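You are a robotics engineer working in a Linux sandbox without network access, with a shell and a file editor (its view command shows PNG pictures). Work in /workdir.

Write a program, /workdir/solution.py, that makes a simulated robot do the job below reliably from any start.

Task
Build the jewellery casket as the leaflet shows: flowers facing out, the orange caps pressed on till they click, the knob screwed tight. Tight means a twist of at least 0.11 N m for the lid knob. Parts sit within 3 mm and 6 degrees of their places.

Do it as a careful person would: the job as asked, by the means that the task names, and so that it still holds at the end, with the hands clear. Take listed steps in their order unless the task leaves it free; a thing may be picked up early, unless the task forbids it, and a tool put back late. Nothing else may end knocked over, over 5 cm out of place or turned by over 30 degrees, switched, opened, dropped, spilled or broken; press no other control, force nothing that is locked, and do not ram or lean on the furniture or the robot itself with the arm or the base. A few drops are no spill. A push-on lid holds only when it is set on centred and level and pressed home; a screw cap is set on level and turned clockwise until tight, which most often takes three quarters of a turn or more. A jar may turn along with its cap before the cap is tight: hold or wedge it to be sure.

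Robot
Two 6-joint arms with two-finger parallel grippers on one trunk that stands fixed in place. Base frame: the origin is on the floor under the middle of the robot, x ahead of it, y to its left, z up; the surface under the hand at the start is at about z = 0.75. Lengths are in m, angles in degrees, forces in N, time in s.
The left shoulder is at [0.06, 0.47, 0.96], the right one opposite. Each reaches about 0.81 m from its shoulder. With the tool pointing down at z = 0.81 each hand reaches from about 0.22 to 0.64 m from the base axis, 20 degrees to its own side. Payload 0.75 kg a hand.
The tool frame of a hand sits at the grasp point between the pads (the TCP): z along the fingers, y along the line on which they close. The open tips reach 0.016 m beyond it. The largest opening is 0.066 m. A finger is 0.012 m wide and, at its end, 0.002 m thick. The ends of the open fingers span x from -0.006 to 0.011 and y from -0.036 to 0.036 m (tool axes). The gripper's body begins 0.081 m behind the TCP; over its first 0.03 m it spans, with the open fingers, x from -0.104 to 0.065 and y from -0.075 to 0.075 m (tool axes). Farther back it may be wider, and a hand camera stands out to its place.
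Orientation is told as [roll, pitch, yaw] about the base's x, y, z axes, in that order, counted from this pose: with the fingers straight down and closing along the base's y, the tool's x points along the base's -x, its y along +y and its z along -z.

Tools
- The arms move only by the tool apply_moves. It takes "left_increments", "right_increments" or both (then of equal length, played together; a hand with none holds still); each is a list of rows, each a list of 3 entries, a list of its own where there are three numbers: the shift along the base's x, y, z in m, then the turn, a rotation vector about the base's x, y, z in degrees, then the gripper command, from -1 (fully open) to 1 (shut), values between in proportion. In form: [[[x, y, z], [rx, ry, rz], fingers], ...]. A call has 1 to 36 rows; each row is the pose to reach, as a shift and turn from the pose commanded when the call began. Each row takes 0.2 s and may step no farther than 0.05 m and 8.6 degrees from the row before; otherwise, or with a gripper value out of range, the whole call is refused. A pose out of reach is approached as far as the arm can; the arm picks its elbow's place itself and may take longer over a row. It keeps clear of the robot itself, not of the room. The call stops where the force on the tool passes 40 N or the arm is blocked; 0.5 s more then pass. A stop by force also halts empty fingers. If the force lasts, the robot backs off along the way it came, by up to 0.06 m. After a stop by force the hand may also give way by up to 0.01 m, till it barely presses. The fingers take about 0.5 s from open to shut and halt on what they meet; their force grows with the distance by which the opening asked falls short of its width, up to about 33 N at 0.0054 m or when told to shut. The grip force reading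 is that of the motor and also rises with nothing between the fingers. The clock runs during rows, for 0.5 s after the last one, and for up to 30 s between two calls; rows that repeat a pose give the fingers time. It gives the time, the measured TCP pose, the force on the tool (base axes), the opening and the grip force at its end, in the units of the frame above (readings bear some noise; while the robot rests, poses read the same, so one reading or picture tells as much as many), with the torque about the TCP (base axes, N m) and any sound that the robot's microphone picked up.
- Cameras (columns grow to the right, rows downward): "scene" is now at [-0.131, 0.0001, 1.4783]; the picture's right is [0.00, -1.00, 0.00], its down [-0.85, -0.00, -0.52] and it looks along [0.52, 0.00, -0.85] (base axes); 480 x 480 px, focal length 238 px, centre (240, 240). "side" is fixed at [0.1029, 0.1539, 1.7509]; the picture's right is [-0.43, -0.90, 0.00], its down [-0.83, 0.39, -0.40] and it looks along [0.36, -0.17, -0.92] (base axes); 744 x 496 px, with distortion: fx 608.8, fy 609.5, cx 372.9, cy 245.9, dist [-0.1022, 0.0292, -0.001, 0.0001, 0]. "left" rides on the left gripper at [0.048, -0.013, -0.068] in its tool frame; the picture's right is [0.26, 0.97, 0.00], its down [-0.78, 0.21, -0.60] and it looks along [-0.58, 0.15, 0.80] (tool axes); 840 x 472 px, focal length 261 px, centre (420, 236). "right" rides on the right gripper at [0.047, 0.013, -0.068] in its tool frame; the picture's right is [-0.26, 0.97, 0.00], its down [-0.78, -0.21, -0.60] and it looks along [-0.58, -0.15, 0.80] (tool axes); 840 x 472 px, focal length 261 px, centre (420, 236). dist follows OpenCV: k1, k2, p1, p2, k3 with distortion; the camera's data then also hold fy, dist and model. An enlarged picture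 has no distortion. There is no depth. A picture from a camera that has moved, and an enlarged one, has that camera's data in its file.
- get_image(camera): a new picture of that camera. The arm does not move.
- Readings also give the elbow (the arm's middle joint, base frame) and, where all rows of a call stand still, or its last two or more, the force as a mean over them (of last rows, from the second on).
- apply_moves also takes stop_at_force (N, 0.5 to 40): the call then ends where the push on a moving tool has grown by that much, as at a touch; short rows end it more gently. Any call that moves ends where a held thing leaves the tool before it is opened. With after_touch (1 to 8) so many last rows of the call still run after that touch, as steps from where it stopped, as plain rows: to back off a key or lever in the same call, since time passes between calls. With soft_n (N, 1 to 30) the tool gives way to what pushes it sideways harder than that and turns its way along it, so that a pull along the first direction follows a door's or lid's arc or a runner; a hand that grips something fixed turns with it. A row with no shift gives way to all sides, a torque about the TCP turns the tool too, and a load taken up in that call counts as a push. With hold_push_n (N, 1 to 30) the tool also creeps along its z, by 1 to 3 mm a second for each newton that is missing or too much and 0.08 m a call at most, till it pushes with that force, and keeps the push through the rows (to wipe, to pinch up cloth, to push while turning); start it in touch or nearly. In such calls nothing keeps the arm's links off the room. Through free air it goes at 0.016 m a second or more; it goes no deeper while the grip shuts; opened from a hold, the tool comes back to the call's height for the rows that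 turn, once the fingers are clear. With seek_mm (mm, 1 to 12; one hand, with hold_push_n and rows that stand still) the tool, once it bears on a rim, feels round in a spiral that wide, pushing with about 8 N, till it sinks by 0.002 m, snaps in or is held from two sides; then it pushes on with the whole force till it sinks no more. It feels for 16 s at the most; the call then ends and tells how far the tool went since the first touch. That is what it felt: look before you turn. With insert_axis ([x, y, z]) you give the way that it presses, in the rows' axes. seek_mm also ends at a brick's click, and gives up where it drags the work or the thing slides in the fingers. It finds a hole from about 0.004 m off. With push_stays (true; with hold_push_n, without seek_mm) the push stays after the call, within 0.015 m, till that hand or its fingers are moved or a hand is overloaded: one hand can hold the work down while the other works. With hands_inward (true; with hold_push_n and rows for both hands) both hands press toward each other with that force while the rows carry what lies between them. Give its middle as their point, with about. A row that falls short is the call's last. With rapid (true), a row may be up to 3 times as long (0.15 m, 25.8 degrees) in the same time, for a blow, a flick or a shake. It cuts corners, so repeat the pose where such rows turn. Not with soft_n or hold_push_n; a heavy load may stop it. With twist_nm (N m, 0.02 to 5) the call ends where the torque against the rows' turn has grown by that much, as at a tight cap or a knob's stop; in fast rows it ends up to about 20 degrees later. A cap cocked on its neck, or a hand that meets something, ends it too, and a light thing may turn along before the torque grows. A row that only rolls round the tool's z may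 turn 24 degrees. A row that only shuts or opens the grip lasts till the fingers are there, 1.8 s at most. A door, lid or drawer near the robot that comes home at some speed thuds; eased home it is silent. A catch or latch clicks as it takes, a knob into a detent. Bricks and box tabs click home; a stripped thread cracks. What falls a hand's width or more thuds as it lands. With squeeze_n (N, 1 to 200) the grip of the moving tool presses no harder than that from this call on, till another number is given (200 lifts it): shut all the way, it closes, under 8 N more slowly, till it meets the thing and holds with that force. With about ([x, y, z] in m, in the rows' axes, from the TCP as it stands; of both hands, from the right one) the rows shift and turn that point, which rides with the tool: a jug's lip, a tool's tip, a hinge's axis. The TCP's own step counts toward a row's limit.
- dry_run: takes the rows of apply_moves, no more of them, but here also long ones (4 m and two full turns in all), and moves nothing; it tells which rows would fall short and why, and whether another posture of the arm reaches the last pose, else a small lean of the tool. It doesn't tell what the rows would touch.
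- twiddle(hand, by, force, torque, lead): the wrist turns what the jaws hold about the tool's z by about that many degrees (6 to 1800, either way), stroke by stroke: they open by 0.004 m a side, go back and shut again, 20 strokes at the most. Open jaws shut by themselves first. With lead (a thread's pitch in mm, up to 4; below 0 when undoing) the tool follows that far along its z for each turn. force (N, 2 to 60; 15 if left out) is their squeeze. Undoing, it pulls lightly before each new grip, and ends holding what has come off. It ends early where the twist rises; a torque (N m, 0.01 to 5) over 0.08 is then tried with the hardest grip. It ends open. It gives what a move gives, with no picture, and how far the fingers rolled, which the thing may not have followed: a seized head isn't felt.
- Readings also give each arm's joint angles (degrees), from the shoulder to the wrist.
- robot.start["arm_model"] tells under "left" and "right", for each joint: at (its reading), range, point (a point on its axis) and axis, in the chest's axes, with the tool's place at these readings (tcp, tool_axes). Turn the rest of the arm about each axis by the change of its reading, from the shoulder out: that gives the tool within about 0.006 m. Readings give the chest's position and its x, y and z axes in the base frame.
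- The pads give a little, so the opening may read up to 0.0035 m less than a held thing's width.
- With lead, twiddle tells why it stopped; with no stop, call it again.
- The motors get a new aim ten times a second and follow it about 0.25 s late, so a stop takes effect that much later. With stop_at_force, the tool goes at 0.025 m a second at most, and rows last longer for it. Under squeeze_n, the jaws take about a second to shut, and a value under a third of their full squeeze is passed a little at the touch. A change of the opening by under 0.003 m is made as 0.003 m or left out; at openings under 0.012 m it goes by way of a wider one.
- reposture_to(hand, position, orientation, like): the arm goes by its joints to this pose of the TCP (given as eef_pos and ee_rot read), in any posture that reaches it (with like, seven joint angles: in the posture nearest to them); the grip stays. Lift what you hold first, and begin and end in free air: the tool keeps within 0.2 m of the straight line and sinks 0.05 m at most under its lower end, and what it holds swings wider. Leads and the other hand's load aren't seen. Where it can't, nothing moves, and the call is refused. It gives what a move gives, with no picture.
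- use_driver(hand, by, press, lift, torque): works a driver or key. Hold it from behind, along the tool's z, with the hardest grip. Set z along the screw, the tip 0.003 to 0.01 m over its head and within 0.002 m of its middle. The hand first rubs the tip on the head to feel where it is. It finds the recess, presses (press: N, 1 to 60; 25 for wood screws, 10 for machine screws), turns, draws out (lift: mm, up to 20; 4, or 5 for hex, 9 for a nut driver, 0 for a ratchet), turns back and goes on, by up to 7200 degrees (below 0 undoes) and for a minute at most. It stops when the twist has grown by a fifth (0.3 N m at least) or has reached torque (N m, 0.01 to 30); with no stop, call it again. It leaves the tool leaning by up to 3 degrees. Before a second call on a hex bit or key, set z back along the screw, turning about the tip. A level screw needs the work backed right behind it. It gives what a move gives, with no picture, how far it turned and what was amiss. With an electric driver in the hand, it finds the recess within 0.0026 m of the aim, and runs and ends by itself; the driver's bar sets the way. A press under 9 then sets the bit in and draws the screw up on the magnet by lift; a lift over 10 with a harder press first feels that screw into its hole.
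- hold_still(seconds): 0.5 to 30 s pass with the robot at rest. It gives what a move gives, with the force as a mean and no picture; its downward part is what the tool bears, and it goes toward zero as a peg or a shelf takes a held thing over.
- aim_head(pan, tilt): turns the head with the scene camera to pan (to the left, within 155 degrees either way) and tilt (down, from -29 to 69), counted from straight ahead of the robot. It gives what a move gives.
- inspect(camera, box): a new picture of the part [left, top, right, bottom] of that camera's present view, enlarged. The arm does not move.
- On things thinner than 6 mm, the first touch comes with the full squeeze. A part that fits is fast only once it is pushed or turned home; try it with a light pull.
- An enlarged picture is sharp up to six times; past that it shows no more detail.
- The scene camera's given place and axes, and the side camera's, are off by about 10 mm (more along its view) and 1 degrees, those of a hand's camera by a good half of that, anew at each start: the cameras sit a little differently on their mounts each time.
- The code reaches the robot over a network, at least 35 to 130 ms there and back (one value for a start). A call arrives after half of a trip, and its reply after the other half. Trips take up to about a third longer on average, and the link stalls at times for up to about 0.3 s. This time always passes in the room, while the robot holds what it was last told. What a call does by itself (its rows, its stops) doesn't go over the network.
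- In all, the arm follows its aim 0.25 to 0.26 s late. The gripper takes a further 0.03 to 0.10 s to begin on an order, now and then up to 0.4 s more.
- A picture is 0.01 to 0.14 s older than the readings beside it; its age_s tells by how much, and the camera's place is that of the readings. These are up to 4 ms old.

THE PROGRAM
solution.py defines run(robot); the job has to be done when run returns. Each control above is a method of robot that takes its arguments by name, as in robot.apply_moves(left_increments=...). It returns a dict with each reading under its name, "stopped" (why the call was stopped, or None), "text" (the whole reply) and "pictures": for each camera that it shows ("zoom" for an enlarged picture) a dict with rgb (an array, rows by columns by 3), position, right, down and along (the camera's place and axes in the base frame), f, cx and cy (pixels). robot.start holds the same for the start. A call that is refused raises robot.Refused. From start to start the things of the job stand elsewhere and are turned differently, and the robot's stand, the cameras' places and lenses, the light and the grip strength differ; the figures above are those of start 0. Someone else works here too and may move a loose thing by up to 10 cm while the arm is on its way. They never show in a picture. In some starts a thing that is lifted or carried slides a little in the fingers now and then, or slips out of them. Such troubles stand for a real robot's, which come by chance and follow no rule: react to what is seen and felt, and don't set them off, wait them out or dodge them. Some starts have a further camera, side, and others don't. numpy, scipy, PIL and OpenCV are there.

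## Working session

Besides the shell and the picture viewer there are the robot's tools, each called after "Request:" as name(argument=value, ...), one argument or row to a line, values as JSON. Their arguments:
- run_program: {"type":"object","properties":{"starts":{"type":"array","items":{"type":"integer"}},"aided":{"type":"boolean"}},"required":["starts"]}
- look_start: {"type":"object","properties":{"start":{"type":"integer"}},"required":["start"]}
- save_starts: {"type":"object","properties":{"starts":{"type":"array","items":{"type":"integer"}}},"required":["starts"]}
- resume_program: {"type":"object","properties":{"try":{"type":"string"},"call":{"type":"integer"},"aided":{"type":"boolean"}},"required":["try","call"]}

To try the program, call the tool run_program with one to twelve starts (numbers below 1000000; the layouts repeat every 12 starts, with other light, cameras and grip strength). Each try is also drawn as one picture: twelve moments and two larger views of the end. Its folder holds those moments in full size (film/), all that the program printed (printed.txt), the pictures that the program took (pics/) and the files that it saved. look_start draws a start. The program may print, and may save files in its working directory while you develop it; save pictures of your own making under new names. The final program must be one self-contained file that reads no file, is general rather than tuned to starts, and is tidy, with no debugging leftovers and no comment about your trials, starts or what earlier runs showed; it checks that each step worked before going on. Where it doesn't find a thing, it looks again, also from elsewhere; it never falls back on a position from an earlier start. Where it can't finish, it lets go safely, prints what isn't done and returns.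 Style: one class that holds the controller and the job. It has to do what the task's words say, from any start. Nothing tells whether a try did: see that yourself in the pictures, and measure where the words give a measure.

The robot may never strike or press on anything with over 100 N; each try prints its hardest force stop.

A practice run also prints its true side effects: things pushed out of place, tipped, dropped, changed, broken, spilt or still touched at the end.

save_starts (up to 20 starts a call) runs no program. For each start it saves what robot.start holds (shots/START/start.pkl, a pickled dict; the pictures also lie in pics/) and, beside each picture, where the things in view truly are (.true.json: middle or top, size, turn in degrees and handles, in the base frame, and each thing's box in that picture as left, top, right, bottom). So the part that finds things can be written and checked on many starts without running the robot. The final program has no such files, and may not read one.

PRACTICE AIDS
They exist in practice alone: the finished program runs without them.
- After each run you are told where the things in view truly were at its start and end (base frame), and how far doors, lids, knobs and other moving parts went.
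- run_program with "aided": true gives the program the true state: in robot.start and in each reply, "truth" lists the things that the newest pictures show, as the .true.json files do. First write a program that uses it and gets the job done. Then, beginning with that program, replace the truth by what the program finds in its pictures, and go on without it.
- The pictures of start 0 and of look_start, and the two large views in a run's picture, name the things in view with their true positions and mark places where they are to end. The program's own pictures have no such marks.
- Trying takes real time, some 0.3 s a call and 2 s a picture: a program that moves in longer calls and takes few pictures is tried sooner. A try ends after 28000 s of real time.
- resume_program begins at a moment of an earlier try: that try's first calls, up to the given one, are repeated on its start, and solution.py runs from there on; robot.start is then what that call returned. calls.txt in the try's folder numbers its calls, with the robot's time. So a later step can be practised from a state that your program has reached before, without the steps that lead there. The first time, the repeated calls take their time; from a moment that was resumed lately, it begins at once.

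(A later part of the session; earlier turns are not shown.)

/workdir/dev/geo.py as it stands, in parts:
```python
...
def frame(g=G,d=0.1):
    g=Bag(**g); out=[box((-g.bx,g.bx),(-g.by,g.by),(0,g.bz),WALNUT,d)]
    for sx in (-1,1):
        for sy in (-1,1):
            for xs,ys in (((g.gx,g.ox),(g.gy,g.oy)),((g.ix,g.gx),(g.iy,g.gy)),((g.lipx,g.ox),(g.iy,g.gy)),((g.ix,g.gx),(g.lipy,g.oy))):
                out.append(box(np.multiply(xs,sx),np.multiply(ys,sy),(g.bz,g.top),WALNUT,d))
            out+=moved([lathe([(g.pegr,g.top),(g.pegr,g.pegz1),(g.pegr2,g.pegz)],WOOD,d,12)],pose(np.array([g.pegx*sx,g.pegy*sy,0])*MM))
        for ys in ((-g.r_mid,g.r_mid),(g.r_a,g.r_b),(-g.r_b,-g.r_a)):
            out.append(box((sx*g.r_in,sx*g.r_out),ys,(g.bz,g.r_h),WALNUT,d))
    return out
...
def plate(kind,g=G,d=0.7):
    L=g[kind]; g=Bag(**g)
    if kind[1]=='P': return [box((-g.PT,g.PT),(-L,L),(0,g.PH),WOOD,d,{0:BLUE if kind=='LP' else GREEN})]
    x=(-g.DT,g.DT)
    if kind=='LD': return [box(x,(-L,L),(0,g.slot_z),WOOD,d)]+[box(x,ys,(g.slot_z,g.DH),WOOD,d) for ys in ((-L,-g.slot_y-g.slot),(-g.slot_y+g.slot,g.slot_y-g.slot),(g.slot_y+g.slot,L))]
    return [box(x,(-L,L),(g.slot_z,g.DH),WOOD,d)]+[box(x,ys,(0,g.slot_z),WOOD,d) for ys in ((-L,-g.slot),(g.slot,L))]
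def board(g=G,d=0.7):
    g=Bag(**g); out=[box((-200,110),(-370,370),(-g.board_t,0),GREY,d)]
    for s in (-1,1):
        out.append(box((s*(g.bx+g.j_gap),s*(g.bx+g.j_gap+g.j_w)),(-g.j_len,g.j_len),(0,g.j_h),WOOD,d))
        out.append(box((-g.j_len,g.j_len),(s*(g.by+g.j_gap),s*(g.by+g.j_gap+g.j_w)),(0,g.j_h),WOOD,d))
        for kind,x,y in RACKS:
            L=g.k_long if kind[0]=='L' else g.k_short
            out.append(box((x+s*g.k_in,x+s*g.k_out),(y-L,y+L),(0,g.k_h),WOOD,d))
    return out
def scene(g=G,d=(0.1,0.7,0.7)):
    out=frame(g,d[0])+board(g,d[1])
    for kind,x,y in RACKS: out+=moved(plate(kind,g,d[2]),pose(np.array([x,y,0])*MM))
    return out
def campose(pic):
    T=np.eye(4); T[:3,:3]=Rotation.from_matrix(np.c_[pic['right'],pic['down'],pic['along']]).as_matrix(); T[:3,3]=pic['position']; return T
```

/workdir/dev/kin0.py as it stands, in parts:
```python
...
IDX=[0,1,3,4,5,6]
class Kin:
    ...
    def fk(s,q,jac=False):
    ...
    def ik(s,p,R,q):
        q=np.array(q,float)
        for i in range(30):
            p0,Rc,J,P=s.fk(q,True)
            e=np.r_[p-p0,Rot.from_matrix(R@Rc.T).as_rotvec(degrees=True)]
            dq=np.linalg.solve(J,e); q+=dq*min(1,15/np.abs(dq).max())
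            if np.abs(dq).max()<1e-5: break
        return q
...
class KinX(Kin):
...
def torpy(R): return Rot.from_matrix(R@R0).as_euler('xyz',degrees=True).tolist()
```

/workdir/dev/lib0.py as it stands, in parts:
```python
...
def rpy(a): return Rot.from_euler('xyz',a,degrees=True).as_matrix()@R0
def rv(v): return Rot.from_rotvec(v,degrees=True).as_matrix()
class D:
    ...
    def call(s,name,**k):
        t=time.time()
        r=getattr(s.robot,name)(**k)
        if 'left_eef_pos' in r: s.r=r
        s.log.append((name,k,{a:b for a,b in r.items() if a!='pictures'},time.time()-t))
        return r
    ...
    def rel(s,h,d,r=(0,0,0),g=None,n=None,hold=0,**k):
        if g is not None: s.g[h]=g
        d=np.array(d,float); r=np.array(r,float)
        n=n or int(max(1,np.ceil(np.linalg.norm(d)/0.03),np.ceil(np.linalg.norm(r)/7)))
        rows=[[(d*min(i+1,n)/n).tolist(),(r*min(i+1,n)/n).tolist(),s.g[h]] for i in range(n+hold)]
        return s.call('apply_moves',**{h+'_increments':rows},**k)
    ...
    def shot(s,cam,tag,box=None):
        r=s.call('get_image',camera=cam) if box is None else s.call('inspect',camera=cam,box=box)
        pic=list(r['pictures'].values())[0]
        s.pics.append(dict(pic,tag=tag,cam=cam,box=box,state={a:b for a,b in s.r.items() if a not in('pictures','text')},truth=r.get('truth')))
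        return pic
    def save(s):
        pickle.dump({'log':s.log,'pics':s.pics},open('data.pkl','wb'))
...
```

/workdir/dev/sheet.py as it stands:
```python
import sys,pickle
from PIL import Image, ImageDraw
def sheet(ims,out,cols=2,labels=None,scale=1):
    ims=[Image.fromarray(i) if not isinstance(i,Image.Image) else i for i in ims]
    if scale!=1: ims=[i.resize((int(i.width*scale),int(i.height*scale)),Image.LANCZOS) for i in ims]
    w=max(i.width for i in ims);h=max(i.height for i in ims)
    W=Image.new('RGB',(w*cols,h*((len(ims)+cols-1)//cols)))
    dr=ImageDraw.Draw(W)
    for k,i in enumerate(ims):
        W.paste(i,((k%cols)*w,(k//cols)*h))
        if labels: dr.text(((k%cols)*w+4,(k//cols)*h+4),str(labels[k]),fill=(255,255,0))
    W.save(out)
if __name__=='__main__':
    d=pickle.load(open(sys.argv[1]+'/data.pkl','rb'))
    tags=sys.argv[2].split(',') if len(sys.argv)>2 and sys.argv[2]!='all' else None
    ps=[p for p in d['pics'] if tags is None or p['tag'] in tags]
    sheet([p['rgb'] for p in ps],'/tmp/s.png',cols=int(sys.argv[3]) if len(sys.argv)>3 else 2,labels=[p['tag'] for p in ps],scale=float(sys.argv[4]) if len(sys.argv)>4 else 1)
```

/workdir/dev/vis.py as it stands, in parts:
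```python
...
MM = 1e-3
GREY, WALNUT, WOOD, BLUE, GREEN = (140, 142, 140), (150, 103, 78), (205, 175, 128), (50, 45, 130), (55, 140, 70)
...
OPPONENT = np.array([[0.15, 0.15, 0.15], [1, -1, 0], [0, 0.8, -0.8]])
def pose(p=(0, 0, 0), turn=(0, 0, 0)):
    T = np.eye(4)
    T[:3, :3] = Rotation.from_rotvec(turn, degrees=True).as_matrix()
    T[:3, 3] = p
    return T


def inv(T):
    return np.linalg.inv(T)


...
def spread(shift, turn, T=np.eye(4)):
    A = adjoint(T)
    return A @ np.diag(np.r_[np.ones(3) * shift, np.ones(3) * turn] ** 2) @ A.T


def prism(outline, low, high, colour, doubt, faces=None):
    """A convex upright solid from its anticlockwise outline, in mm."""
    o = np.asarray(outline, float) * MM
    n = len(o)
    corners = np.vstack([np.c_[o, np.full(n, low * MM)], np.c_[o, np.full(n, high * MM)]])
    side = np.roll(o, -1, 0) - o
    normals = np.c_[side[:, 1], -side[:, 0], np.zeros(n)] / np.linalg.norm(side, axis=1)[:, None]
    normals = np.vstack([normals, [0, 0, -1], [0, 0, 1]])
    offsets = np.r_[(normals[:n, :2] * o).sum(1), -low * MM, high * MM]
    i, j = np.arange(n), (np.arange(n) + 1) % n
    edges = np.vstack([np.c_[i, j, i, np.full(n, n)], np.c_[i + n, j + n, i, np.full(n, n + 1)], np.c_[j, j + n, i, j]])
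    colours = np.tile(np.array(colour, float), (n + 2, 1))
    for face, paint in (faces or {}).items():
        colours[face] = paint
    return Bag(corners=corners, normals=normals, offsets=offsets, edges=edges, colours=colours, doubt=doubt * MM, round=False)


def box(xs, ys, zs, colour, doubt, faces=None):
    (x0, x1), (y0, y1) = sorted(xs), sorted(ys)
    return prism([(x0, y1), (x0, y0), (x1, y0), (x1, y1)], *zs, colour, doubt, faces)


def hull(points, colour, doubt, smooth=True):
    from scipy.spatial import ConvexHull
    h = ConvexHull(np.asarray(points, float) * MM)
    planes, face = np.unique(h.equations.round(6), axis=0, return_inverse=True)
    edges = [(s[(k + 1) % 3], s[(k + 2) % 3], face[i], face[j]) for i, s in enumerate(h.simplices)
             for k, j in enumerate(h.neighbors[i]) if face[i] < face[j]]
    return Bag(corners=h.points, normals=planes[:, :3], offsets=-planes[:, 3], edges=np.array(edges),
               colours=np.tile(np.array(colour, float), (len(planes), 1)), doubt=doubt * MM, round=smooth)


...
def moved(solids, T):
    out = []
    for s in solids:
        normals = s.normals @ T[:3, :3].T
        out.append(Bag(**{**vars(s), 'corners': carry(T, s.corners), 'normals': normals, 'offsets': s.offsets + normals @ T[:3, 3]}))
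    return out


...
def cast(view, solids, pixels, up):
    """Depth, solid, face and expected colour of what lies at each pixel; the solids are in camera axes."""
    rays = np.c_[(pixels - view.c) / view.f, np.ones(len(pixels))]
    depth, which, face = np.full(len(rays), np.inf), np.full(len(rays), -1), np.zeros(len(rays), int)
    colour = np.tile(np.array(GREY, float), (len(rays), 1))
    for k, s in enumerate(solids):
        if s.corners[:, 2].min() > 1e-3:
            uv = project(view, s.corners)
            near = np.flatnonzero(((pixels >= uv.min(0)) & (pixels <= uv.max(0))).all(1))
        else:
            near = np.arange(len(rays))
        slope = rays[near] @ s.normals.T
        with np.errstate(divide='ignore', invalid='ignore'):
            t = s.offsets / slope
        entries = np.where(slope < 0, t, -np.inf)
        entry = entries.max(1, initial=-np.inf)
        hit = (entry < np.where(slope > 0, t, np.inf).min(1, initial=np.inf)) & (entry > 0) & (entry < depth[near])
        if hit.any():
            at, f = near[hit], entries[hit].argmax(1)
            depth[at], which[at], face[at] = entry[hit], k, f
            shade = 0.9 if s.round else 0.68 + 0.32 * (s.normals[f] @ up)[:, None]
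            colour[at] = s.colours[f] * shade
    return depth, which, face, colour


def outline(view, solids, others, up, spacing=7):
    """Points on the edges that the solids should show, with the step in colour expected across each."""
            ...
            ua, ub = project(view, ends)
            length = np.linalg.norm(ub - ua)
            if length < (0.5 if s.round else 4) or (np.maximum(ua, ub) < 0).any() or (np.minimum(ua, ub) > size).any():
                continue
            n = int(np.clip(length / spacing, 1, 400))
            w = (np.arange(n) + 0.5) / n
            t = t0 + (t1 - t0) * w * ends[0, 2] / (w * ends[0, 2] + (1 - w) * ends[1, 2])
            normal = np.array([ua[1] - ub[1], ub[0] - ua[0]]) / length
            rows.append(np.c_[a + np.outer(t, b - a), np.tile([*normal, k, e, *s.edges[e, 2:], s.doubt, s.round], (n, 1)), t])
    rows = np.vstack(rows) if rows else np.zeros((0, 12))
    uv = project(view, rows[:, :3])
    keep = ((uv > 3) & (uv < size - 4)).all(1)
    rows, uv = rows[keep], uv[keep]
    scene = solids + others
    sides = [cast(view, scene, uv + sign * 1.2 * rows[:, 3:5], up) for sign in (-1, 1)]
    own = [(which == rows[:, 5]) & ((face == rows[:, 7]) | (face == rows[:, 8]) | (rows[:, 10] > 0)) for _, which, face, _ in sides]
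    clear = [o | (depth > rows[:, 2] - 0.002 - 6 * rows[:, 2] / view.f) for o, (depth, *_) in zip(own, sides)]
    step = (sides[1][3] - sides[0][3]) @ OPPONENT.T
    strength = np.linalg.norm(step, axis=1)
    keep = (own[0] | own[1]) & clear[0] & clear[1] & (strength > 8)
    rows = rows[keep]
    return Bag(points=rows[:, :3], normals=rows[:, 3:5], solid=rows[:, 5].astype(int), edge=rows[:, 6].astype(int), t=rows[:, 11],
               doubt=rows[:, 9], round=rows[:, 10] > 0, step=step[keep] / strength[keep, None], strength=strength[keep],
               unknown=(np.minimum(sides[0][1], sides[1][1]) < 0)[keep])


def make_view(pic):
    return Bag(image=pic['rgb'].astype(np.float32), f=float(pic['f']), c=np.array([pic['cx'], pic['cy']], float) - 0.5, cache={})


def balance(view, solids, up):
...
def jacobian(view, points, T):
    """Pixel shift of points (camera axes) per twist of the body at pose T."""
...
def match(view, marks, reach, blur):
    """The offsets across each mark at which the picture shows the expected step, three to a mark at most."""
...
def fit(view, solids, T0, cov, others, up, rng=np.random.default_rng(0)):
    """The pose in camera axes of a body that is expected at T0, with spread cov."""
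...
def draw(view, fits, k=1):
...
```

View /tmp/s.png

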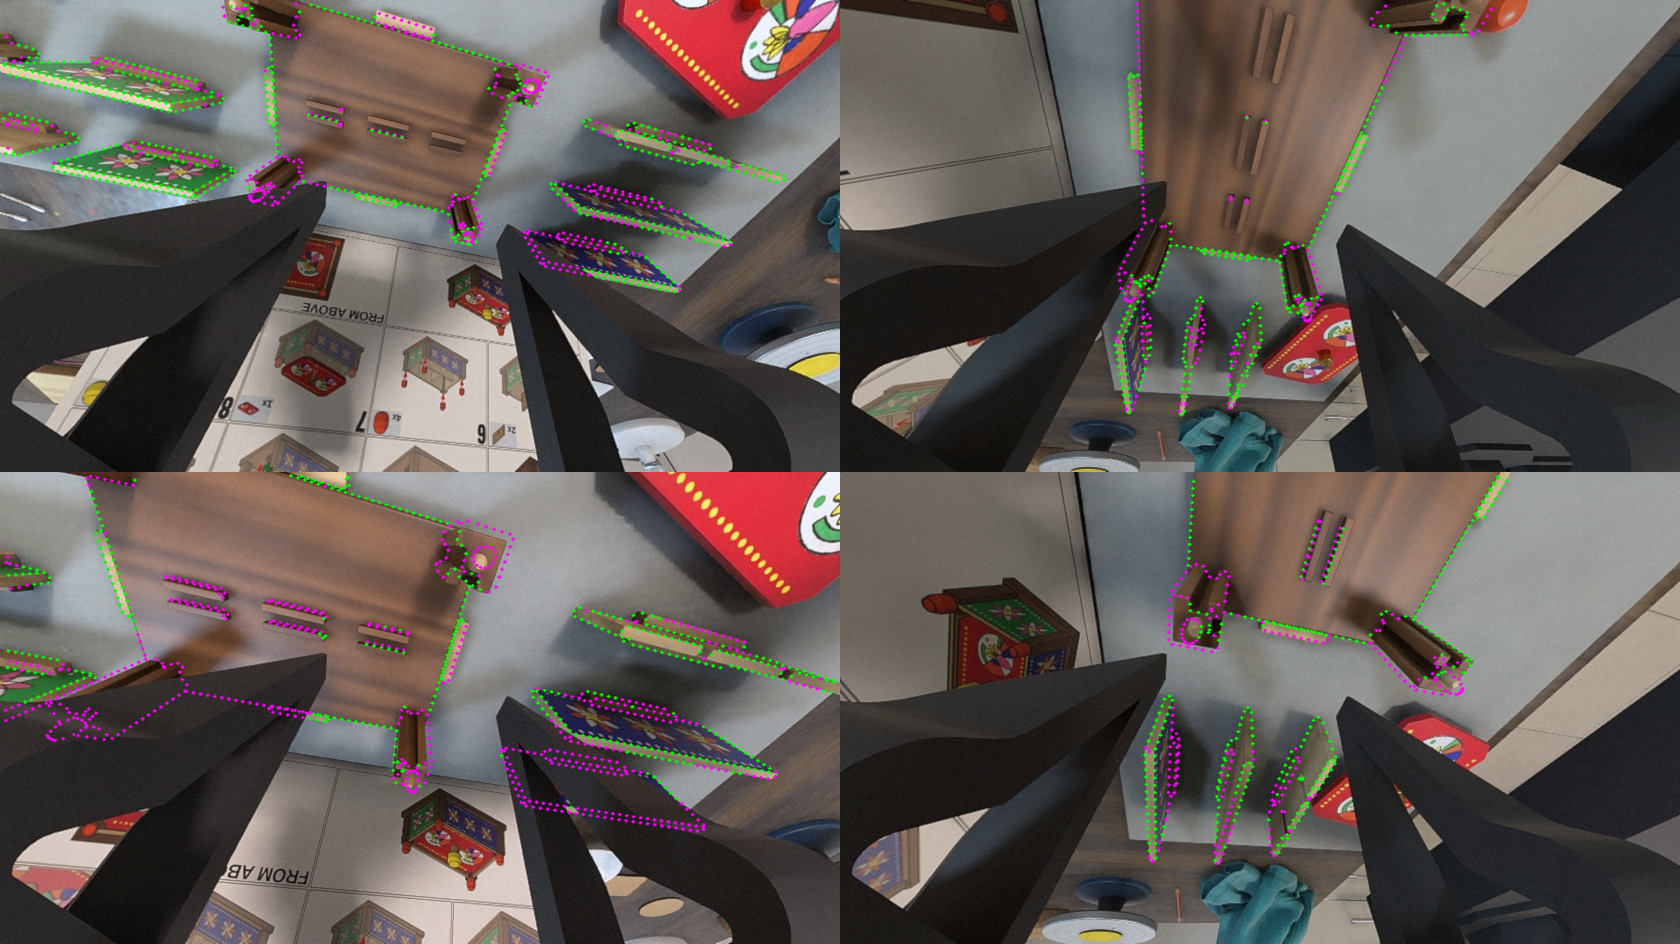

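```bash
cd /workdir/dev; cat > gfit.py <<'EOF'
from geo import *
import geo,pickle,time,sys,json,os
from sheet import sheet
np.set_printoptions(precision=2,suppress=True,linewidth=200)
def marks_pts(S,m):
    return np.array([S[k].corners[S[k].edges[e,0]]*(1-t)+S[k].corners[S[k].edges[e,1]]*t for k,e,t in zip(m.solid,m.edge,m.t)])
def joint(groups,build,g,free,sig,sched,occl=lambda gr:[]):
    g0=dict(g)
    for reach,width in sched:
        S=build(g); Sd=[]
        for k in free:
            Sd.append(build({**g,k:g[k]+0.001}))
        n=len(free); N=n+6*len(groups); H=np.zeros((N,N)); b=np.zeros(N); data=[]
        for gi,gr in enumerate(groups):
            T=gr['T']
            for v in gr['views']:
                m=outline(v,moved(S,T),occl(gr),T[:3,2],spacing=5)
                if len(m.t)<3: continue
                pxmm=v.f/m.points[:,2]*MM
                off,mer=match(v,m,max(4,reach*np.median(pxmm)),1.0 if v.f<400 else 1.5)
                J=np.einsum('na,nai->ni',m.normals,jacobian(v,m.points,T))
                P0=marks_pts(S,m); Jg=np.zeros((len(P0),n))
                for i,Si in enumerate(Sd):
                    ok=np.array([len(Si[k].edges)==len(S[k].edges) and (Si[k].edges[e,:2]==S[k].edges[e,:2]).all() for k,e in zip(m.solid,m.edge)])
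                    dP=np.array([(Si[k].corners-S[k].corners)[S[k].edges[e,:2]].T@[1-t,t] for k,e,t in zip(m.solid,m.edge,m.t)])/0.001
                    Jg[:,i]=(dP*J[:,:3]).sum(1)
                A=np.zeros((len(P0),N)); A[:,:n]=Jg; A[:,n+6*gi:n+6*gi+6]=J
                _,grp,cnt=np.unique(m.solid*10000+np.where(m.round,0,m.edge),return_inverse=True,return_counts=True)
                var=0.25+cnt[grp]*(0.15**2+(m.doubt*v.f/m.points[:,2])**2)
                data.append((A,off,mer,var,np.maximum(width*pxmm,0.8),m,v))
        x=np.zeros(N); pw=np.r_[np.ones(n)/sig**2,np.tile([1e4]*3+[0.1]*3,len(groups))]; px=np.r_[[g0[k]-g[k] for k in free],np.zeros(N-n)]
        for it in range(8):
            H=np.diag(pw); b=pw*px
            for A,off,mer,var,wd,m,v in data:
                miss=off-(A@x)[:,None]; tr=mer/(1+(miss/wd[:,None])**2)**2; best=np.arange(len(A)),tr.argmax(1); w=tr[best]/var
                H+=A.T@(A*w[:,None]); b+=A.T@(w*off[best]); m.offset,m.miss,m.trust=off[best],miss[best],tr[best]; v.m=m
            x=np.linalg.solve(H,b)
        sd=np.sqrt(np.diag(np.linalg.inv(H)))
        for i,k in enumerate(free): g[k]+=x[i]
        for gi,gr in enumerate(groups): s=x[n+6*gi:n+6*gi+6]; gr['T']=gr['T']@pose(s[:3],s[3:])
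    print(' '.join('%s=%.2f(%.2f)'%(k,g[k],sd[i]) for i,k in enumerate(free)))
    return g
def load(runs,F,S):
    groups=[]
    for run in runs:
        for p in pickle.load(open(f'../runs/{run}/data.pkl','rb'))['pics']:
            if p['cam'] not in('left','right'): continue
            v=make_view(p); v.tag=p['tag']
            if p['box'] is None:
                T0=inv(campose(p))@F; balance(v,moved(S,T0),T0[:3,2]); r=fit(v,S,T0,spread(0.008,3,inv(T0)),[],T0[:3,2])
                groups.append(dict(T=r.T,views=[v],pic=p)); gain=v.gain
            else:
                v.gain=gain; v.colours=((v.image*gain)@OPPONENT.T).astype(np.float32); groups[-1]['views'].append(v)
    return groups
if __name__=='__main__':
    g=dict(G); g.update(ox=58,oy=83,lipx=53.5,lipy=78.5,ix=43,iy=68,pegx=51,pegy=76,k_in=3.2,k_out=8,k_h=8)
    groups=load(('003_start5','004_start5'),pose([0.436,0.1,0.758]),scene(g,(.7,.7,.7)))
    free=[k for k in G if k not in('bx','by','board_t')]
    g=joint(groups,lambda g:scene(g,(.05,.2,.3)),g,free,3,[(3,1.5),(2,1),(1.5,.6),(1,.4),(1,.3),(1,.3)])
    json.dump(g,open('/tmp/g.json','w'))
    vs=[v for gr in groups for v in gr['views']]
    sheet([draw(v,[v.m]) for v in vs if v.tag in('b','dz','v0_-1_1','v1_1_-1','v3_1_1','v4_1_1')],'/tmp/s.png',2)
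EOF
time python3 gfit.py
```

```text
bz=8.18(0.10) top=60.84(0.10) gx=47.33(0.03) gy=71.35(0.04) ox=58.21(0.03) oy=83.18(0.03) lipx=53.39(0.03) lipy=78.24(0.04) ix=42.36(0.02) iy=67.43(0.03) pegx=50.29(0.04) pegy=75.32(0.05) pegr=2.56(0.03) pegr2=1.52(0.30) pegz1=66.61(0.20) pegz=68.14(0.35) r_in=3.12(0.06) r_out=6.90(0.05) r_h=13.94(0.20) r_mid=15.82(0.08) r_a=34.32(0.05) r_b=62.08(0.08) j_len=19.93(0.04) j_gap=1.93(0.09) j_w=6.03(0.09) j_h=3.77(0.16) k_long=34.77(0.11) k_short=34.55(0.10) k_in=3.26(0.10) k_out=8.88(0.04) k_h=9.12(0.11) LP=70.08(0.14) SP=44.96(0.11) PH=50.07(0.14) PT=2.47(0.04) LD=71.34(0.18) SD=46.01(0.20) DH=41.31(0.13) DT=2.42(0.05) slot=2.91(0.15) slot_y=25.07(0.15) slot_z=20.79(0.66)
real	0m37.749s
user	0m38.282s
sys	0m0.764s
```

View /tmp/s.png

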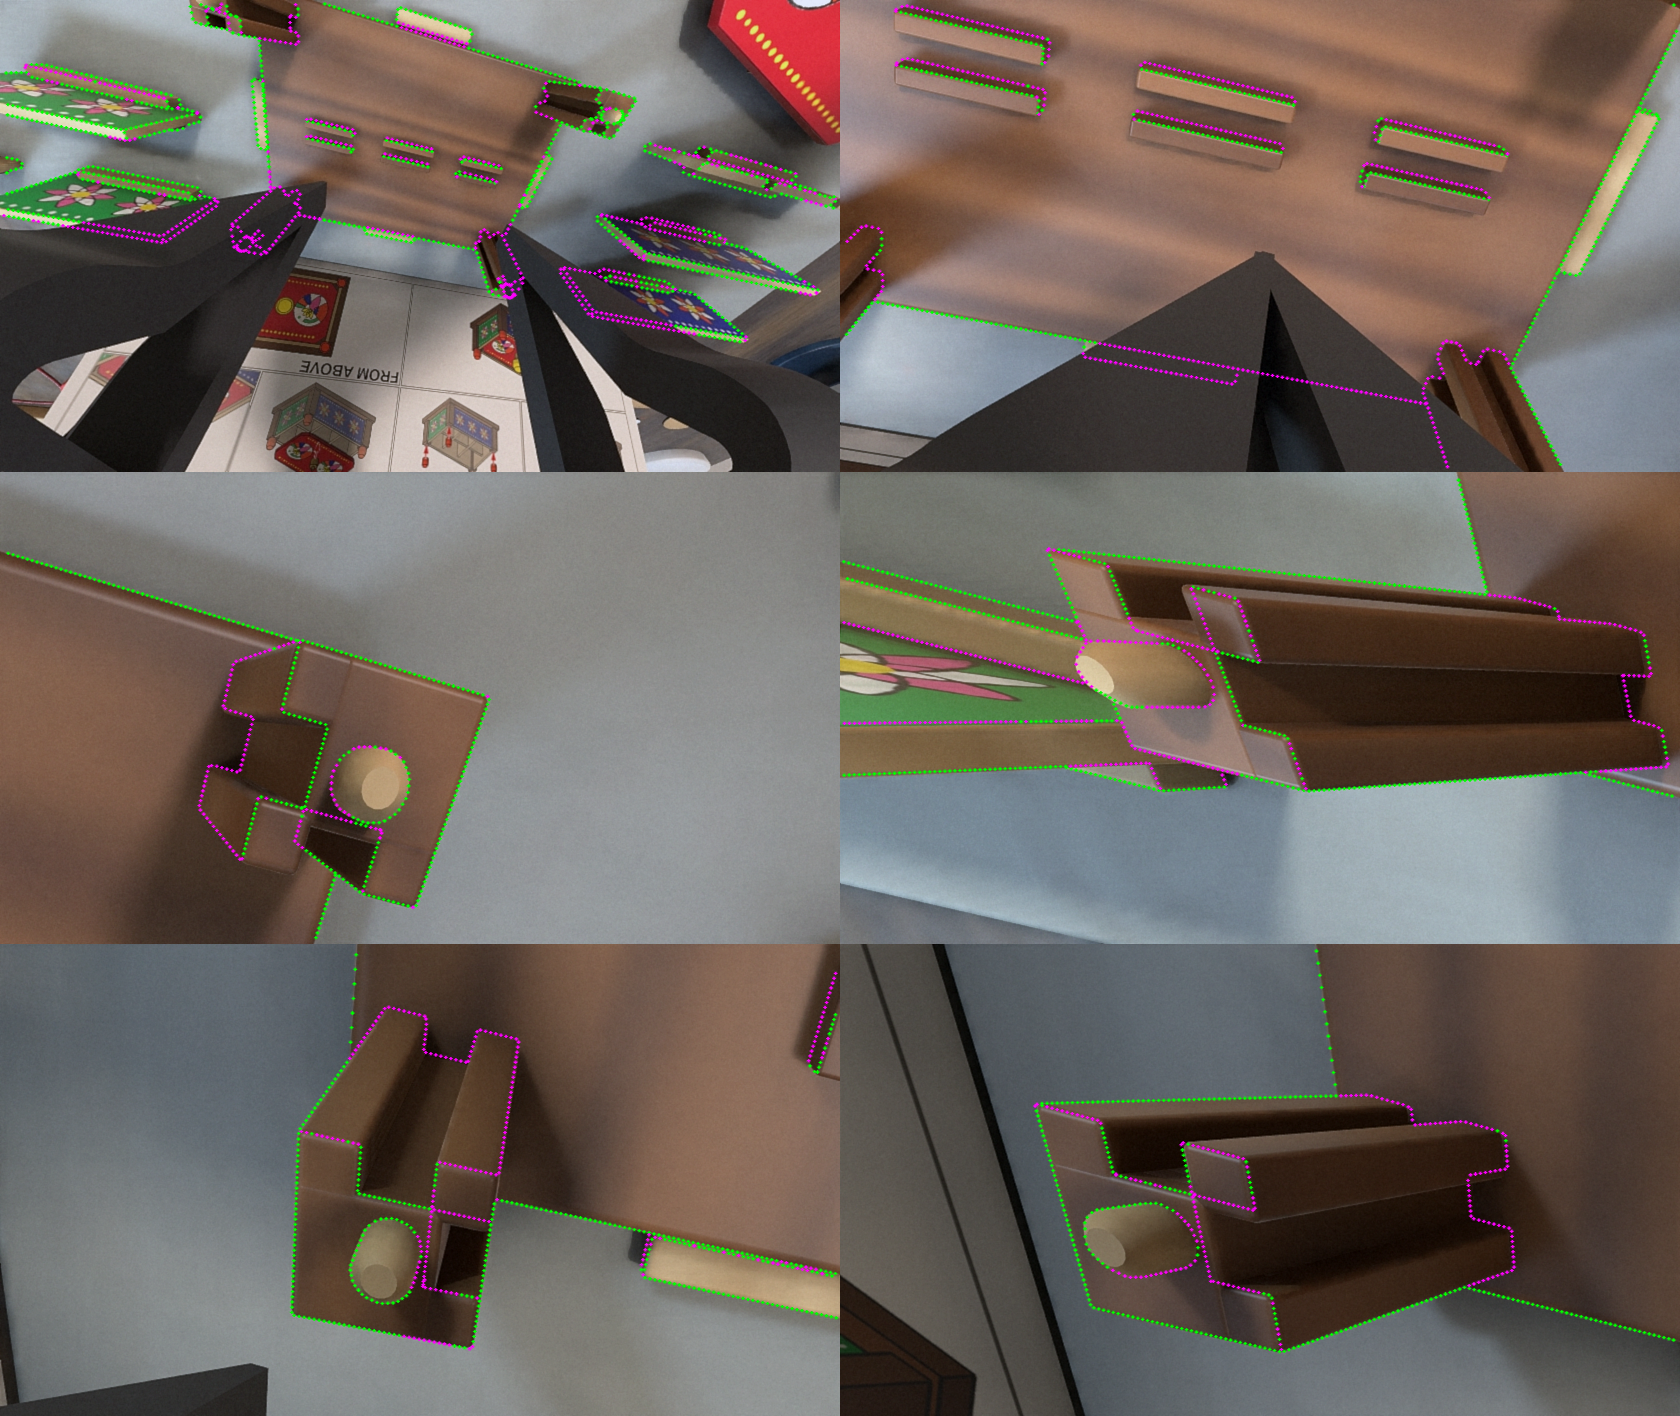

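```bash
cd /workdir/dev; cat > sysid3.py <<'EOF'
from kin0 import *
np.set_printoptions(precision=2,suppress=True,linewidth=220)
out=pickle.load(open('/tmp/sysid.pkl','rb'))
run,h='005_start5','left'
Q,C,T,N=out[run,h]
rec,st=pickle.load(open(f'../runs/{run}/rec.pkl','rb')); k=KinX(st,h)
res=[]
for q,x in zip(Q,rec):
    r=x['r']; p,R,J,P=k.fk(q,True); q0=np.array(r[h+'_joint angles'])[IDX]
    res.append(np.r_[q-q0,(p-r[h+'_eef_pos'])*1e3,(P[2]-r[h+'_elbow'])*1e3,Rot.from_matrix(R@rpy(r[h+'_ee_rot']).T).as_rotvec(degrees=True)])
res=np.array(res); print(res.mean(0)); print(res.std(0))
for x in rec[14:26]:
    r=x['r']; print(x['qc'][h],r[h+'_joint angles'],r[h+'_eef_pos'],r[h+'_ee_rot'],r['chest position'])
EOF
python3 sysid3.py
```

```text
[-0.   -0.04  0.01 -0.01  0.02  0.03 -0.    0.   -0.   -0.07  0.05 -0.12 -0.04 -0.01 -0.02]
[0.04 0.07 0.1  0.09 0.1  0.04 0.05 0.05 0.06 0.2  0.17 0.24 0.07 0.07 0.04]
[ 32.31  16.66 100.71   0.2   63.33 123.51] [32.5, 17.9, 0.0, 101.0, 0.2, 63.1, 123.4] [0.4009, 0.2524, 0.8825] [1.8, -1.0, 91.1] [-0.0, 0.0, 0.9598]
[ 32.31  16.66 100.71   0.2   63.33 123.51] [32.5, 17.9, 0.0, 101.0, 0.2, 63.1, 123.4] [0.401, 0.2525, 0.8826] [1.8, -1.0, 91.1] [-0.0, 0.0, 0.9598]
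[ 31.81  16.96 101.51   0.5   63.63 123.31] [32.2, 17.9, 0.0, 101.4, 0.2, 63.3, 123.4] [0.3992, 0.2558, 0.8808] [2.3, -1.3, 91.4] [-0.0, 0.0, 0.9598]
[ 31.81  16.66 101.41   0.7   63.93 122.51] [32.0, 17.9, 0.0, 101.5, 0.7, 63.5, 122.4] [0.3982, 0.2564, 0.8806] [2.7, -1.1, 90.8] [-0.0, 0.0, 0.9598]
[ 31.91  16.16 101.11   0.9   63.93 122.51] [32.0, 17.8, 0.0, 101.5, 0.7, 63.9, 122.4] [0.3968, 0.2569, 0.8806] [3.1, -1.3, 90.8] [-0.0, 0.0, 0.9598]
[ 31.81  16.36 101.01   0.8   64.73 123.01] [31.8, 17.8, 0.0, 101.5, 1.0, 64.2, 122.4] [0.3963, 0.2577, 0.881] [3.4, -1.2, 91.0] [-0.0, 0.0, 0.9598]
[ 31.81  16.36 101.01   0.8   64.73 123.01] [31.8, 17.8, 0.0, 101.5, 1.0, 64.2, 122.4] [0.3964, 0.2578, 0.8811] [3.4, -1.2, 91.0] [-0.0, 0.0, 0.9598]
[ 31.81  16.26 100.71   0.3   65.53 123.01] [31.8, 17.8, 0.0, 101.2, 0.4, 65.5, 122.9] [0.3948, 0.2606, 0.8829] [4.0, -2.2, 91.2] [-0.0, 0.0, 0.9598]
[ 32.11  15.76 101.51   0.1   64.73 122.91] [32.0, 17.8, 0.0, 101.2, 0.1, 65.2, 122.9] [0.3959, 0.2601, 0.8827] [3.6, -2.2, 91.0] [-0.0, 0.0, 0.9598]
[ 32.61  16.26 101.01   0.4   64.43 123.11] [32.6, 17.8, 0.0, 101.3, 0.2, 64.5, 122.9] [0.395, 0.2556, 0.8821] [3.1, -1.9, 90.4] [-0.0, 0.0, 0.9598]
[ 32.11  16.16 101.21   0.2   64.13 123.41] [32.3, 17.8, 0.0, 101.3, 0.2, 64.5, 123.3] [0.3959, 0.2567, 0.8822] [3.1, -1.9, 91.0] [-0.0, 0.0, 0.9598]
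[ 32.11  16.16 101.21   0.2   64.13 123.41] [32.3, 17.7, 0.0, 101.3, 0.2, 64.5, 123.3] [0.396, 0.2568, 0.8823] [3.0, -1.9, 91.0] [-0.0, 0.0, 0.9598]
```

```bash
cd /workdir/dev; python3 - <<'EOF'
import re
s=open('vis.py').read()
s=s.replace("def prism(outline, low, high, colour, doubt, faces=None):","def prism(outline, low, high, colour, doubt, faces=None, bevel=0.5):")
s=s.replace("colours=colours, doubt=doubt * MM, round=False)","colours=colours, doubt=doubt * MM, round=False, bevel=bevel * MM)")
s=s.replace("def box(xs, ys, zs, colour, doubt, faces=None):","def box(xs, ys, zs, colour, doubt, faces=None, bevel=0.5):")
s=s.replace("*zs, colour, doubt, faces)","*zs, colour, doubt, faces, bevel)")
s=s.replace("doubt=doubt * MM, round=smooth)","doubt=doubt * MM, round=smooth, bevel=0)")
s=s.replace("shade = 0.9 if s.round else 0.68 + 0.32 *","shade = 0.9 if s.round else 0.6 + 0.4 *")
s=s.replace("""            rows.append(np.c_[a + np.outer(t, b - a), np.tile([*normal, k, e, *s.edges[e, 2:], s.doubt, s.round], (n, 1)), t])
    rows = np.vstack(rows) if rows else np.zeros((0, 12))""","""            both = s.normals[s.edges[e, 2:]].sum(0)
            out = both if front[e].all() else np.cross(a, b) * np.sign(np.cross(a, b) @ both)
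            inset = out / np.linalg.norm(out) - both * 2 / (both @ both)
            rows.append(np.c_[a + np.outer(t, b - a), np.tile([*normal, k, e, *s.edges[e, 2:], s.doubt, s.round], (n, 1)), t, np.tile([*inset, s.bevel], (n, 1))])
    rows = np.vstack(rows) if rows else np.zeros((0, 16))""")
s=s.replace("return Bag(points=rows[:, :3], normals","return Bag(points=rows[:, :3] + rows[:, 12:15] * rows[:, 15:], inset=rows[:, 12:15], normals")
open('vis.py','w').write(s)
s=open('geo.py').read()
s=re.sub(r"G=dict\(.*?\)\n","""G=dict(bx=62,by=87,bz=8,top=60.5,gx=46,gy=71,ox=58,oy=83,lipx=53.1,lipy=78.1,lix=46.9,liy=71.9,ix=42,iy=67,
  pegx=50,pegy=75,pegr=2.55,pegr2=1.5,pegz1=66.3,pegz=68.5,
  r_in=3.1,r_out=7,r_h=14,r_mid=16,r_a=34,r_b=62,
  j_len=20,j_gap=1,j_w=6,j_h=5,k_long=35,k_short=35,k_in=3.2,k_out=9,k_h=10,
  LP=70.4,SP=45.4,PH=50.5,PT=2.5,LD=71.5,SD=46.5,DH=42,DT=2.5,slot=3.1,slot_y=25,slot_z=21,board_t=8,b_base=1,b_post=.5,b_rail=.5,b_jig=.5,b_plate=.5)
""",s,count=1,flags=re.S)
s=s.replace("(0,g.bz),WALNUT,d)]","(0,g.bz),WALNUT,d,None,g.b_base)]")
s=s.replace("((g.ix,g.gx),(g.iy,g.gy)),","((g.ix,g.lix),(g.iy,g.liy)),")
s=s.replace("(g.bz,g.top),WALNUT,d)","(g.bz,g.top),WALNUT,d,None,g.b_post)").replace("(g.bz,g.r_h),WALNUT,d)","(g.bz,g.r_h),WALNUT,d,None,g.b_rail)")
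s=s.replace("(0,g.j_h),WOOD,d)","(0,g.j_h),WOOD,d,None,g.b_jig)").replace("(0,g.k_h),WOOD,d)","(0,g.k_h),WOOD,d,None,g.b_jig)")
s=s.replace("else GREEN})","else GREEN},g.b_plate)").replace("g.slot_z),WOOD,d)","g.slot_z),WOOD,d,None,g.b_plate)").replace("g.DH),WOOD,d)","g.DH),WOOD,d,None,g.b_plate)")
open('geo.py','w').write(s)
s=open('gfit.py').read()
s=s.replace("""                    ok=np.array([len(Si[k].edges)==len(S[k].edges) and (Si[k].edges[e,:2]==S[k].edges[e,:2]).all() for k,e in zip(m.solid,m.edge)])
""","")
s=s.replace("                    Jg[:,i]=","                    dP=dP+(m.inset@T[:3,:3])*np.array([Si[k].bevel-S[k].bevel for k in m.solid])[:,None]/0.001\n                    Jg[:,i]=")
s=s.replace("; g.update(ox=58,oy=83,lipx=53.5,lipy=78.5,ix=43,iy=68,pegx=51,pegy=76,k_in=3.2,k_out=8,k_h=8)","")
s=s.replace("not in('bx','by','board_t')","not in('pegx','pegy','board_t')").replace("[(3,1.5),(2,1),(1.5,.6),(1,.4),(1,.3),(1,.3)]","[(2,1),(1.5,.6),(1,.4),(1,.3),(.8,.2)]")
open('gfit.py','w').write(s)
EOF
time python3 gfit.py
```

```text
bx=61.88(0.04) by=86.83(0.05) bz=9.67(0.15) top=61.53(0.12) gx=45.97(0.03) gy=70.94(0.04) ox=57.95(0.03) oy=82.88(0.04) lipx=53.00(0.04) lipy=77.82(0.04) lix=47.12(0.03) liy=72.02(0.04) ix=42.10(0.02) iy=67.05(0.04) pegr=2.56(0.03) pegr2=1.48(0.39) pegz1=67.16(0.18) pegz=68.68(0.44) r_in=2.63(0.21) r_out=7.34(0.21) r_h=15.05(0.27) r_mid=16.27(0.19) r_a=33.67(0.21) r_b=62.14(0.24) j_len=19.92(0.07) j_gap=1.45(0.13) j_w=6.45(0.16) j_h=4.45(0.23) k_long=34.95(0.13) k_short=34.83(0.12) k_in=3.09(0.11) k_out=8.89(0.06) k_h=9.36(0.17) LP=69.97(0.16) SP=45.00(0.14) PH=50.17(0.19) PT=2.30(0.08) LD=71.17(0.20) SD=46.02(0.23) DH=41.22(0.19) DT=2.37(0.08) slot=3.06(0.18) slot_y=25.09(0.16) slot_z=20.79(0.72) b_base=1.66(0.19) b_post=0.33(0.06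) b_rail=1.56(0.75) b_jig=0.40(0.25) b_plate=-0.52(0.31)
real	0m27.017s
user	0m27.509s
sys	0m0.630s
```

```bash
cd /workdir
cat > solution.py <<'EOF'
import sys, os
sys.path.insert(0,'/workdir/dev')
from kin0 import *
def run(robot):
    d=D(robot); rng=np.random.default_rng(1)
    F=[np.array(t['centre']) for t in robot.start['truth'] if t['name']=='casket frame'][0]; F[2]=0.758
    K={h:KinX(robot.start,h) for h in ('left','right')}
    def to(h,p,R):
        try: return d.call('reposture_to',hand=h,position=list(map(float,p)),orientation=torpy(R))
        except robot.Refused as e: d.p('refused',h,p,e)
    to('right',[0.27,-0.4,0.98],rpy([0,0,0]))
    for h,sg in (('left',1),('right',-1)):
        c=F+([0,0.1,0] if h=='left' else [0,-0.22,0])
        to(h,c+[-0.07,0,0.14],rpy([0,0,0]))
        for g in (-1,-0.3,0.4,0.85,1):
            d.rel(h,[0,0,0],g=g,hold=2); d.shot(h,'%s_g%s'%(h,g))
        d.rel(h,[0,0,0],g=-1,hold=2)
        for k,(off,lean,yaw) in enumerate([([-0.03,0,0.16],[0,0,0],90),([-0.03,0,0.16],[0,0,0],-90),([0,-0.03*sg,0.14],[-30*sg,0,0],90*sg),([0,-0.05*sg,0.14],[-30*sg,0,0],-90*sg),
              ([0,0,0.14],[0,-30,0],0),([-0.03,0,0.14],[0,-25,0],179),([-0.03,0.12*sg,0.15],[0,0,0],45*sg),([-0.12,0.05*sg,0.2],[0,0,0],0),([0.03,0.08*sg,0.14],[20*sg,0,0],-90*sg)]):
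            if to(h,c+off,rv(lean)@rpy([0,0,yaw])): d.shot(h,'%s_p%d'%(h,k))
        if h=='left': to('left',[0.27,0.45,0.98],rpy([0,0,0]))
    to('right',[0.27,-0.4,0.98],rpy([0,0,0]))
    h='left'; p=F+[0.0,0.0,0.13]; R=rv([-15,0,0])@rpy([0,0,-90]); r=to(h,p,R)
    qc=K[h].ik(p,R,np.array(r[h+'_joint angles'])[IDX]); cur=(p,R); E=np.eye(6)
    seq=[0*E[0]]+[s*E[j] for j in ((5,4) if F[1]<0.15 else (0,3)) for s in [0.15]*8+[-0.15]*10+[0.15]*2]
    for s in seq:
        qc=qc+s; p,R=K[h].fk(qc)
        d.call('apply_moves',left_increments=[[(p-cur[0]).tolist(),Rot.from_matrix(R@cur[1].T).as_rotvec(degrees=True).tolist(),-1]]*2); cur=(p,R)
        d.shot(h,'s'); d.pics[-1]['qc']=qc.copy()
    d.save()
EOF
```

```text
(no output)
```

Request:
run_program(
  starts=[5,7],
  aided=true,
)

```text
start 5: the program ran to its end; ended at 115 s after 146 calls; force stops 0; side effects: none; picture: runs/007_start5/film.png
truly, at the start (base frame, m): long painted panel middle [0.506, 0.325, 0.783], turned -90.0 degrees; long painted panel middle [0.451, 0.325, 0.783], turned -90.0 degrees; short painted panel middle [0.506, -0.075, 0.783], turned -90.0 degrees; short painted panel middle [0.446, -0.075, 0.783], turned -90.0 degrees; long divider middle [0.396, 0.325, 0.779], turned -90.0 degrees; short divider middle [0.506, -0.2, 0.779], turned -90.0 degrees; short divider middle [0.446, -0.2, 0.779], turned -90.0 degrees; painted lid middle [0.308, 0.304, 0.78], turned -105.0 degrees; corner cap middle [0.301, -0.224, 0.767], turned 123.0 degrees; corner cap middle [0.398, -0.124, 0.767], turned 71.0 degrees; corner cap middle [0.334, 0.013, 0.767], turned -95.0 degrees; corner cap middle [0.357, -0.025, 0.767], turned 34.0 degrees; lid knob middle [0.348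, -0.088, 0.769], turned -174.0 degrees; grey project board middle [0.391, 0.1, 0.759], turned -90.0 degrees; casket frame middle [0.436, 0.1, 0.792], turned -90.0 degrees; casket leaflet middle [0.64, 0.13, 0.874], turned -90.0 degrees
truly, at the end (base frame, m): long painted panel middle [0.506, 0.325, 0.783], turned -90.0 degrees; long painted panel middle [0.451, 0.325, 0.783], turned -90.0 degrees; short painted panel middle [0.506, -0.075, 0.783], turned -90.0 degrees; short painted panel middle [0.446, -0.075, 0.783], turned -90.0 degrees; long divider middle [0.396, 0.325, 0.779], turned -90.0 degrees; short divider middle [0.506, -0.2, 0.779], turned -90.0 degrees; short divider middle [0.446, -0.2, 0.779], turned -90.0 degrees; painted lid middle [0.308, 0.304, 0.78], turned -105.0 degrees; corner cap middle [0.301, -0.224, 0.767], turned 123.0 degrees; corner cap middle [0.398, -0.124, 0.767], turned 71.0 degrees; corner cap middle [0.334, 0.013, 0.767], turned -95.0 degrees; corner cap middle [0.357, -0.025, 0.767], turned 34.0 degrees; lid knob middle [0.348, -0.088, 0.769], turned -174.0 degrees; casket frame middle [0.436, 0.1, 0.792], turned -90.0 degrees; grey project board middle [0.391, 0.1, 0.759], turned -90.0 degrees; casket leaflet middle [0.64, 0.13, 0.874], turned -90.0 degrees

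start 7: the program ran to its end; ended at 121 s after 146 calls; force stops 0; side effects: none; picture: runs/007_start7/film.png
truly, at the start (base frame, m): long painted panel middle [0.506, 0.375, 0.783], turned -90.0 degrees; long painted panel middle [0.451, 0.375, 0.783], turned -90.0 degrees; short painted panel middle [0.506, -0.025, 0.783], turned -90.0 degrees; short painted panel middle [0.446, -0.025, 0.783], turned -90.0 degrees; long divider middle [0.396, 0.375, 0.779], turned -90.0 degrees; short divider middle [0.506, -0.15, 0.779], turned -90.0 degrees; short divider middle [0.446, -0.15, 0.779], turned -90.0 degrees; painted lid middle [0.289, 0.354, 0.78], turned -56.0 degrees; corner cap middle [0.324, -0.182, 0.767], turned -95.0 degrees; corner cap middle [0.395, -0.2, 0.767], turned -118.0 degrees; corner cap middle [0.326, 0.06, 0.767], turned 23.0 degrees; corner cap middle [0.414, -0.053, 0.767], turned 73.0 degrees; lid knob middle [0.289, 0.021, 0.769], turned -177.0 degrees; casket frame middle [0.436, 0.15, 0.792], turned -90.0 degrees; grey project board middle [0.391, 0.15, 0.759], turned -90.0 degrees; blue paint jar lid middle [0.625, -0.125, 0.785], turned -80.0 degrees
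truly, at the end (base frame, m): long painted panel middle [0.506, 0.375, 0.783], turned -90.0 degrees; long painted panel middle [0.451, 0.375, 0.783], turned -90.0 degrees; short painted panel middle [0.506, -0.025, 0.783], turned -90.0 degrees; short painted panel middle [0.446, -0.025, 0.783], turned -90.0 degrees; long divider middle [0.396, 0.375, 0.779], turned -90.0 degrees; short divider middle [0.506, -0.15, 0.779], turned -90.0 degrees; short divider middle [0.446, -0.15, 0.779], turned -90.0 degrees; painted lid middle [0.289, 0.354, 0.78], turned -56.0 degrees; corner cap middle [0.324, -0.182, 0.767], turned -95.0 degrees; corner cap middle [0.395, -0.2, 0.767], turned -118.0 degrees; corner cap middle [0.326, 0.06, 0.767], turned 23.0 degrees; corner cap middle [0.414, -0.053, 0.767], turned 73.0 degrees; lid knob middle [0.289, 0.021, 0.769], turned -177.0 degrees; casket frame middle [0.436, 0.15, 0.792], turned -90.0 degrees; grey project board middle [0.391, 0.15, 0.759], turned -90.0 degrees; casket leaflet middle [0.64, 0.18, 0.874], turned -90.0 degrees
```

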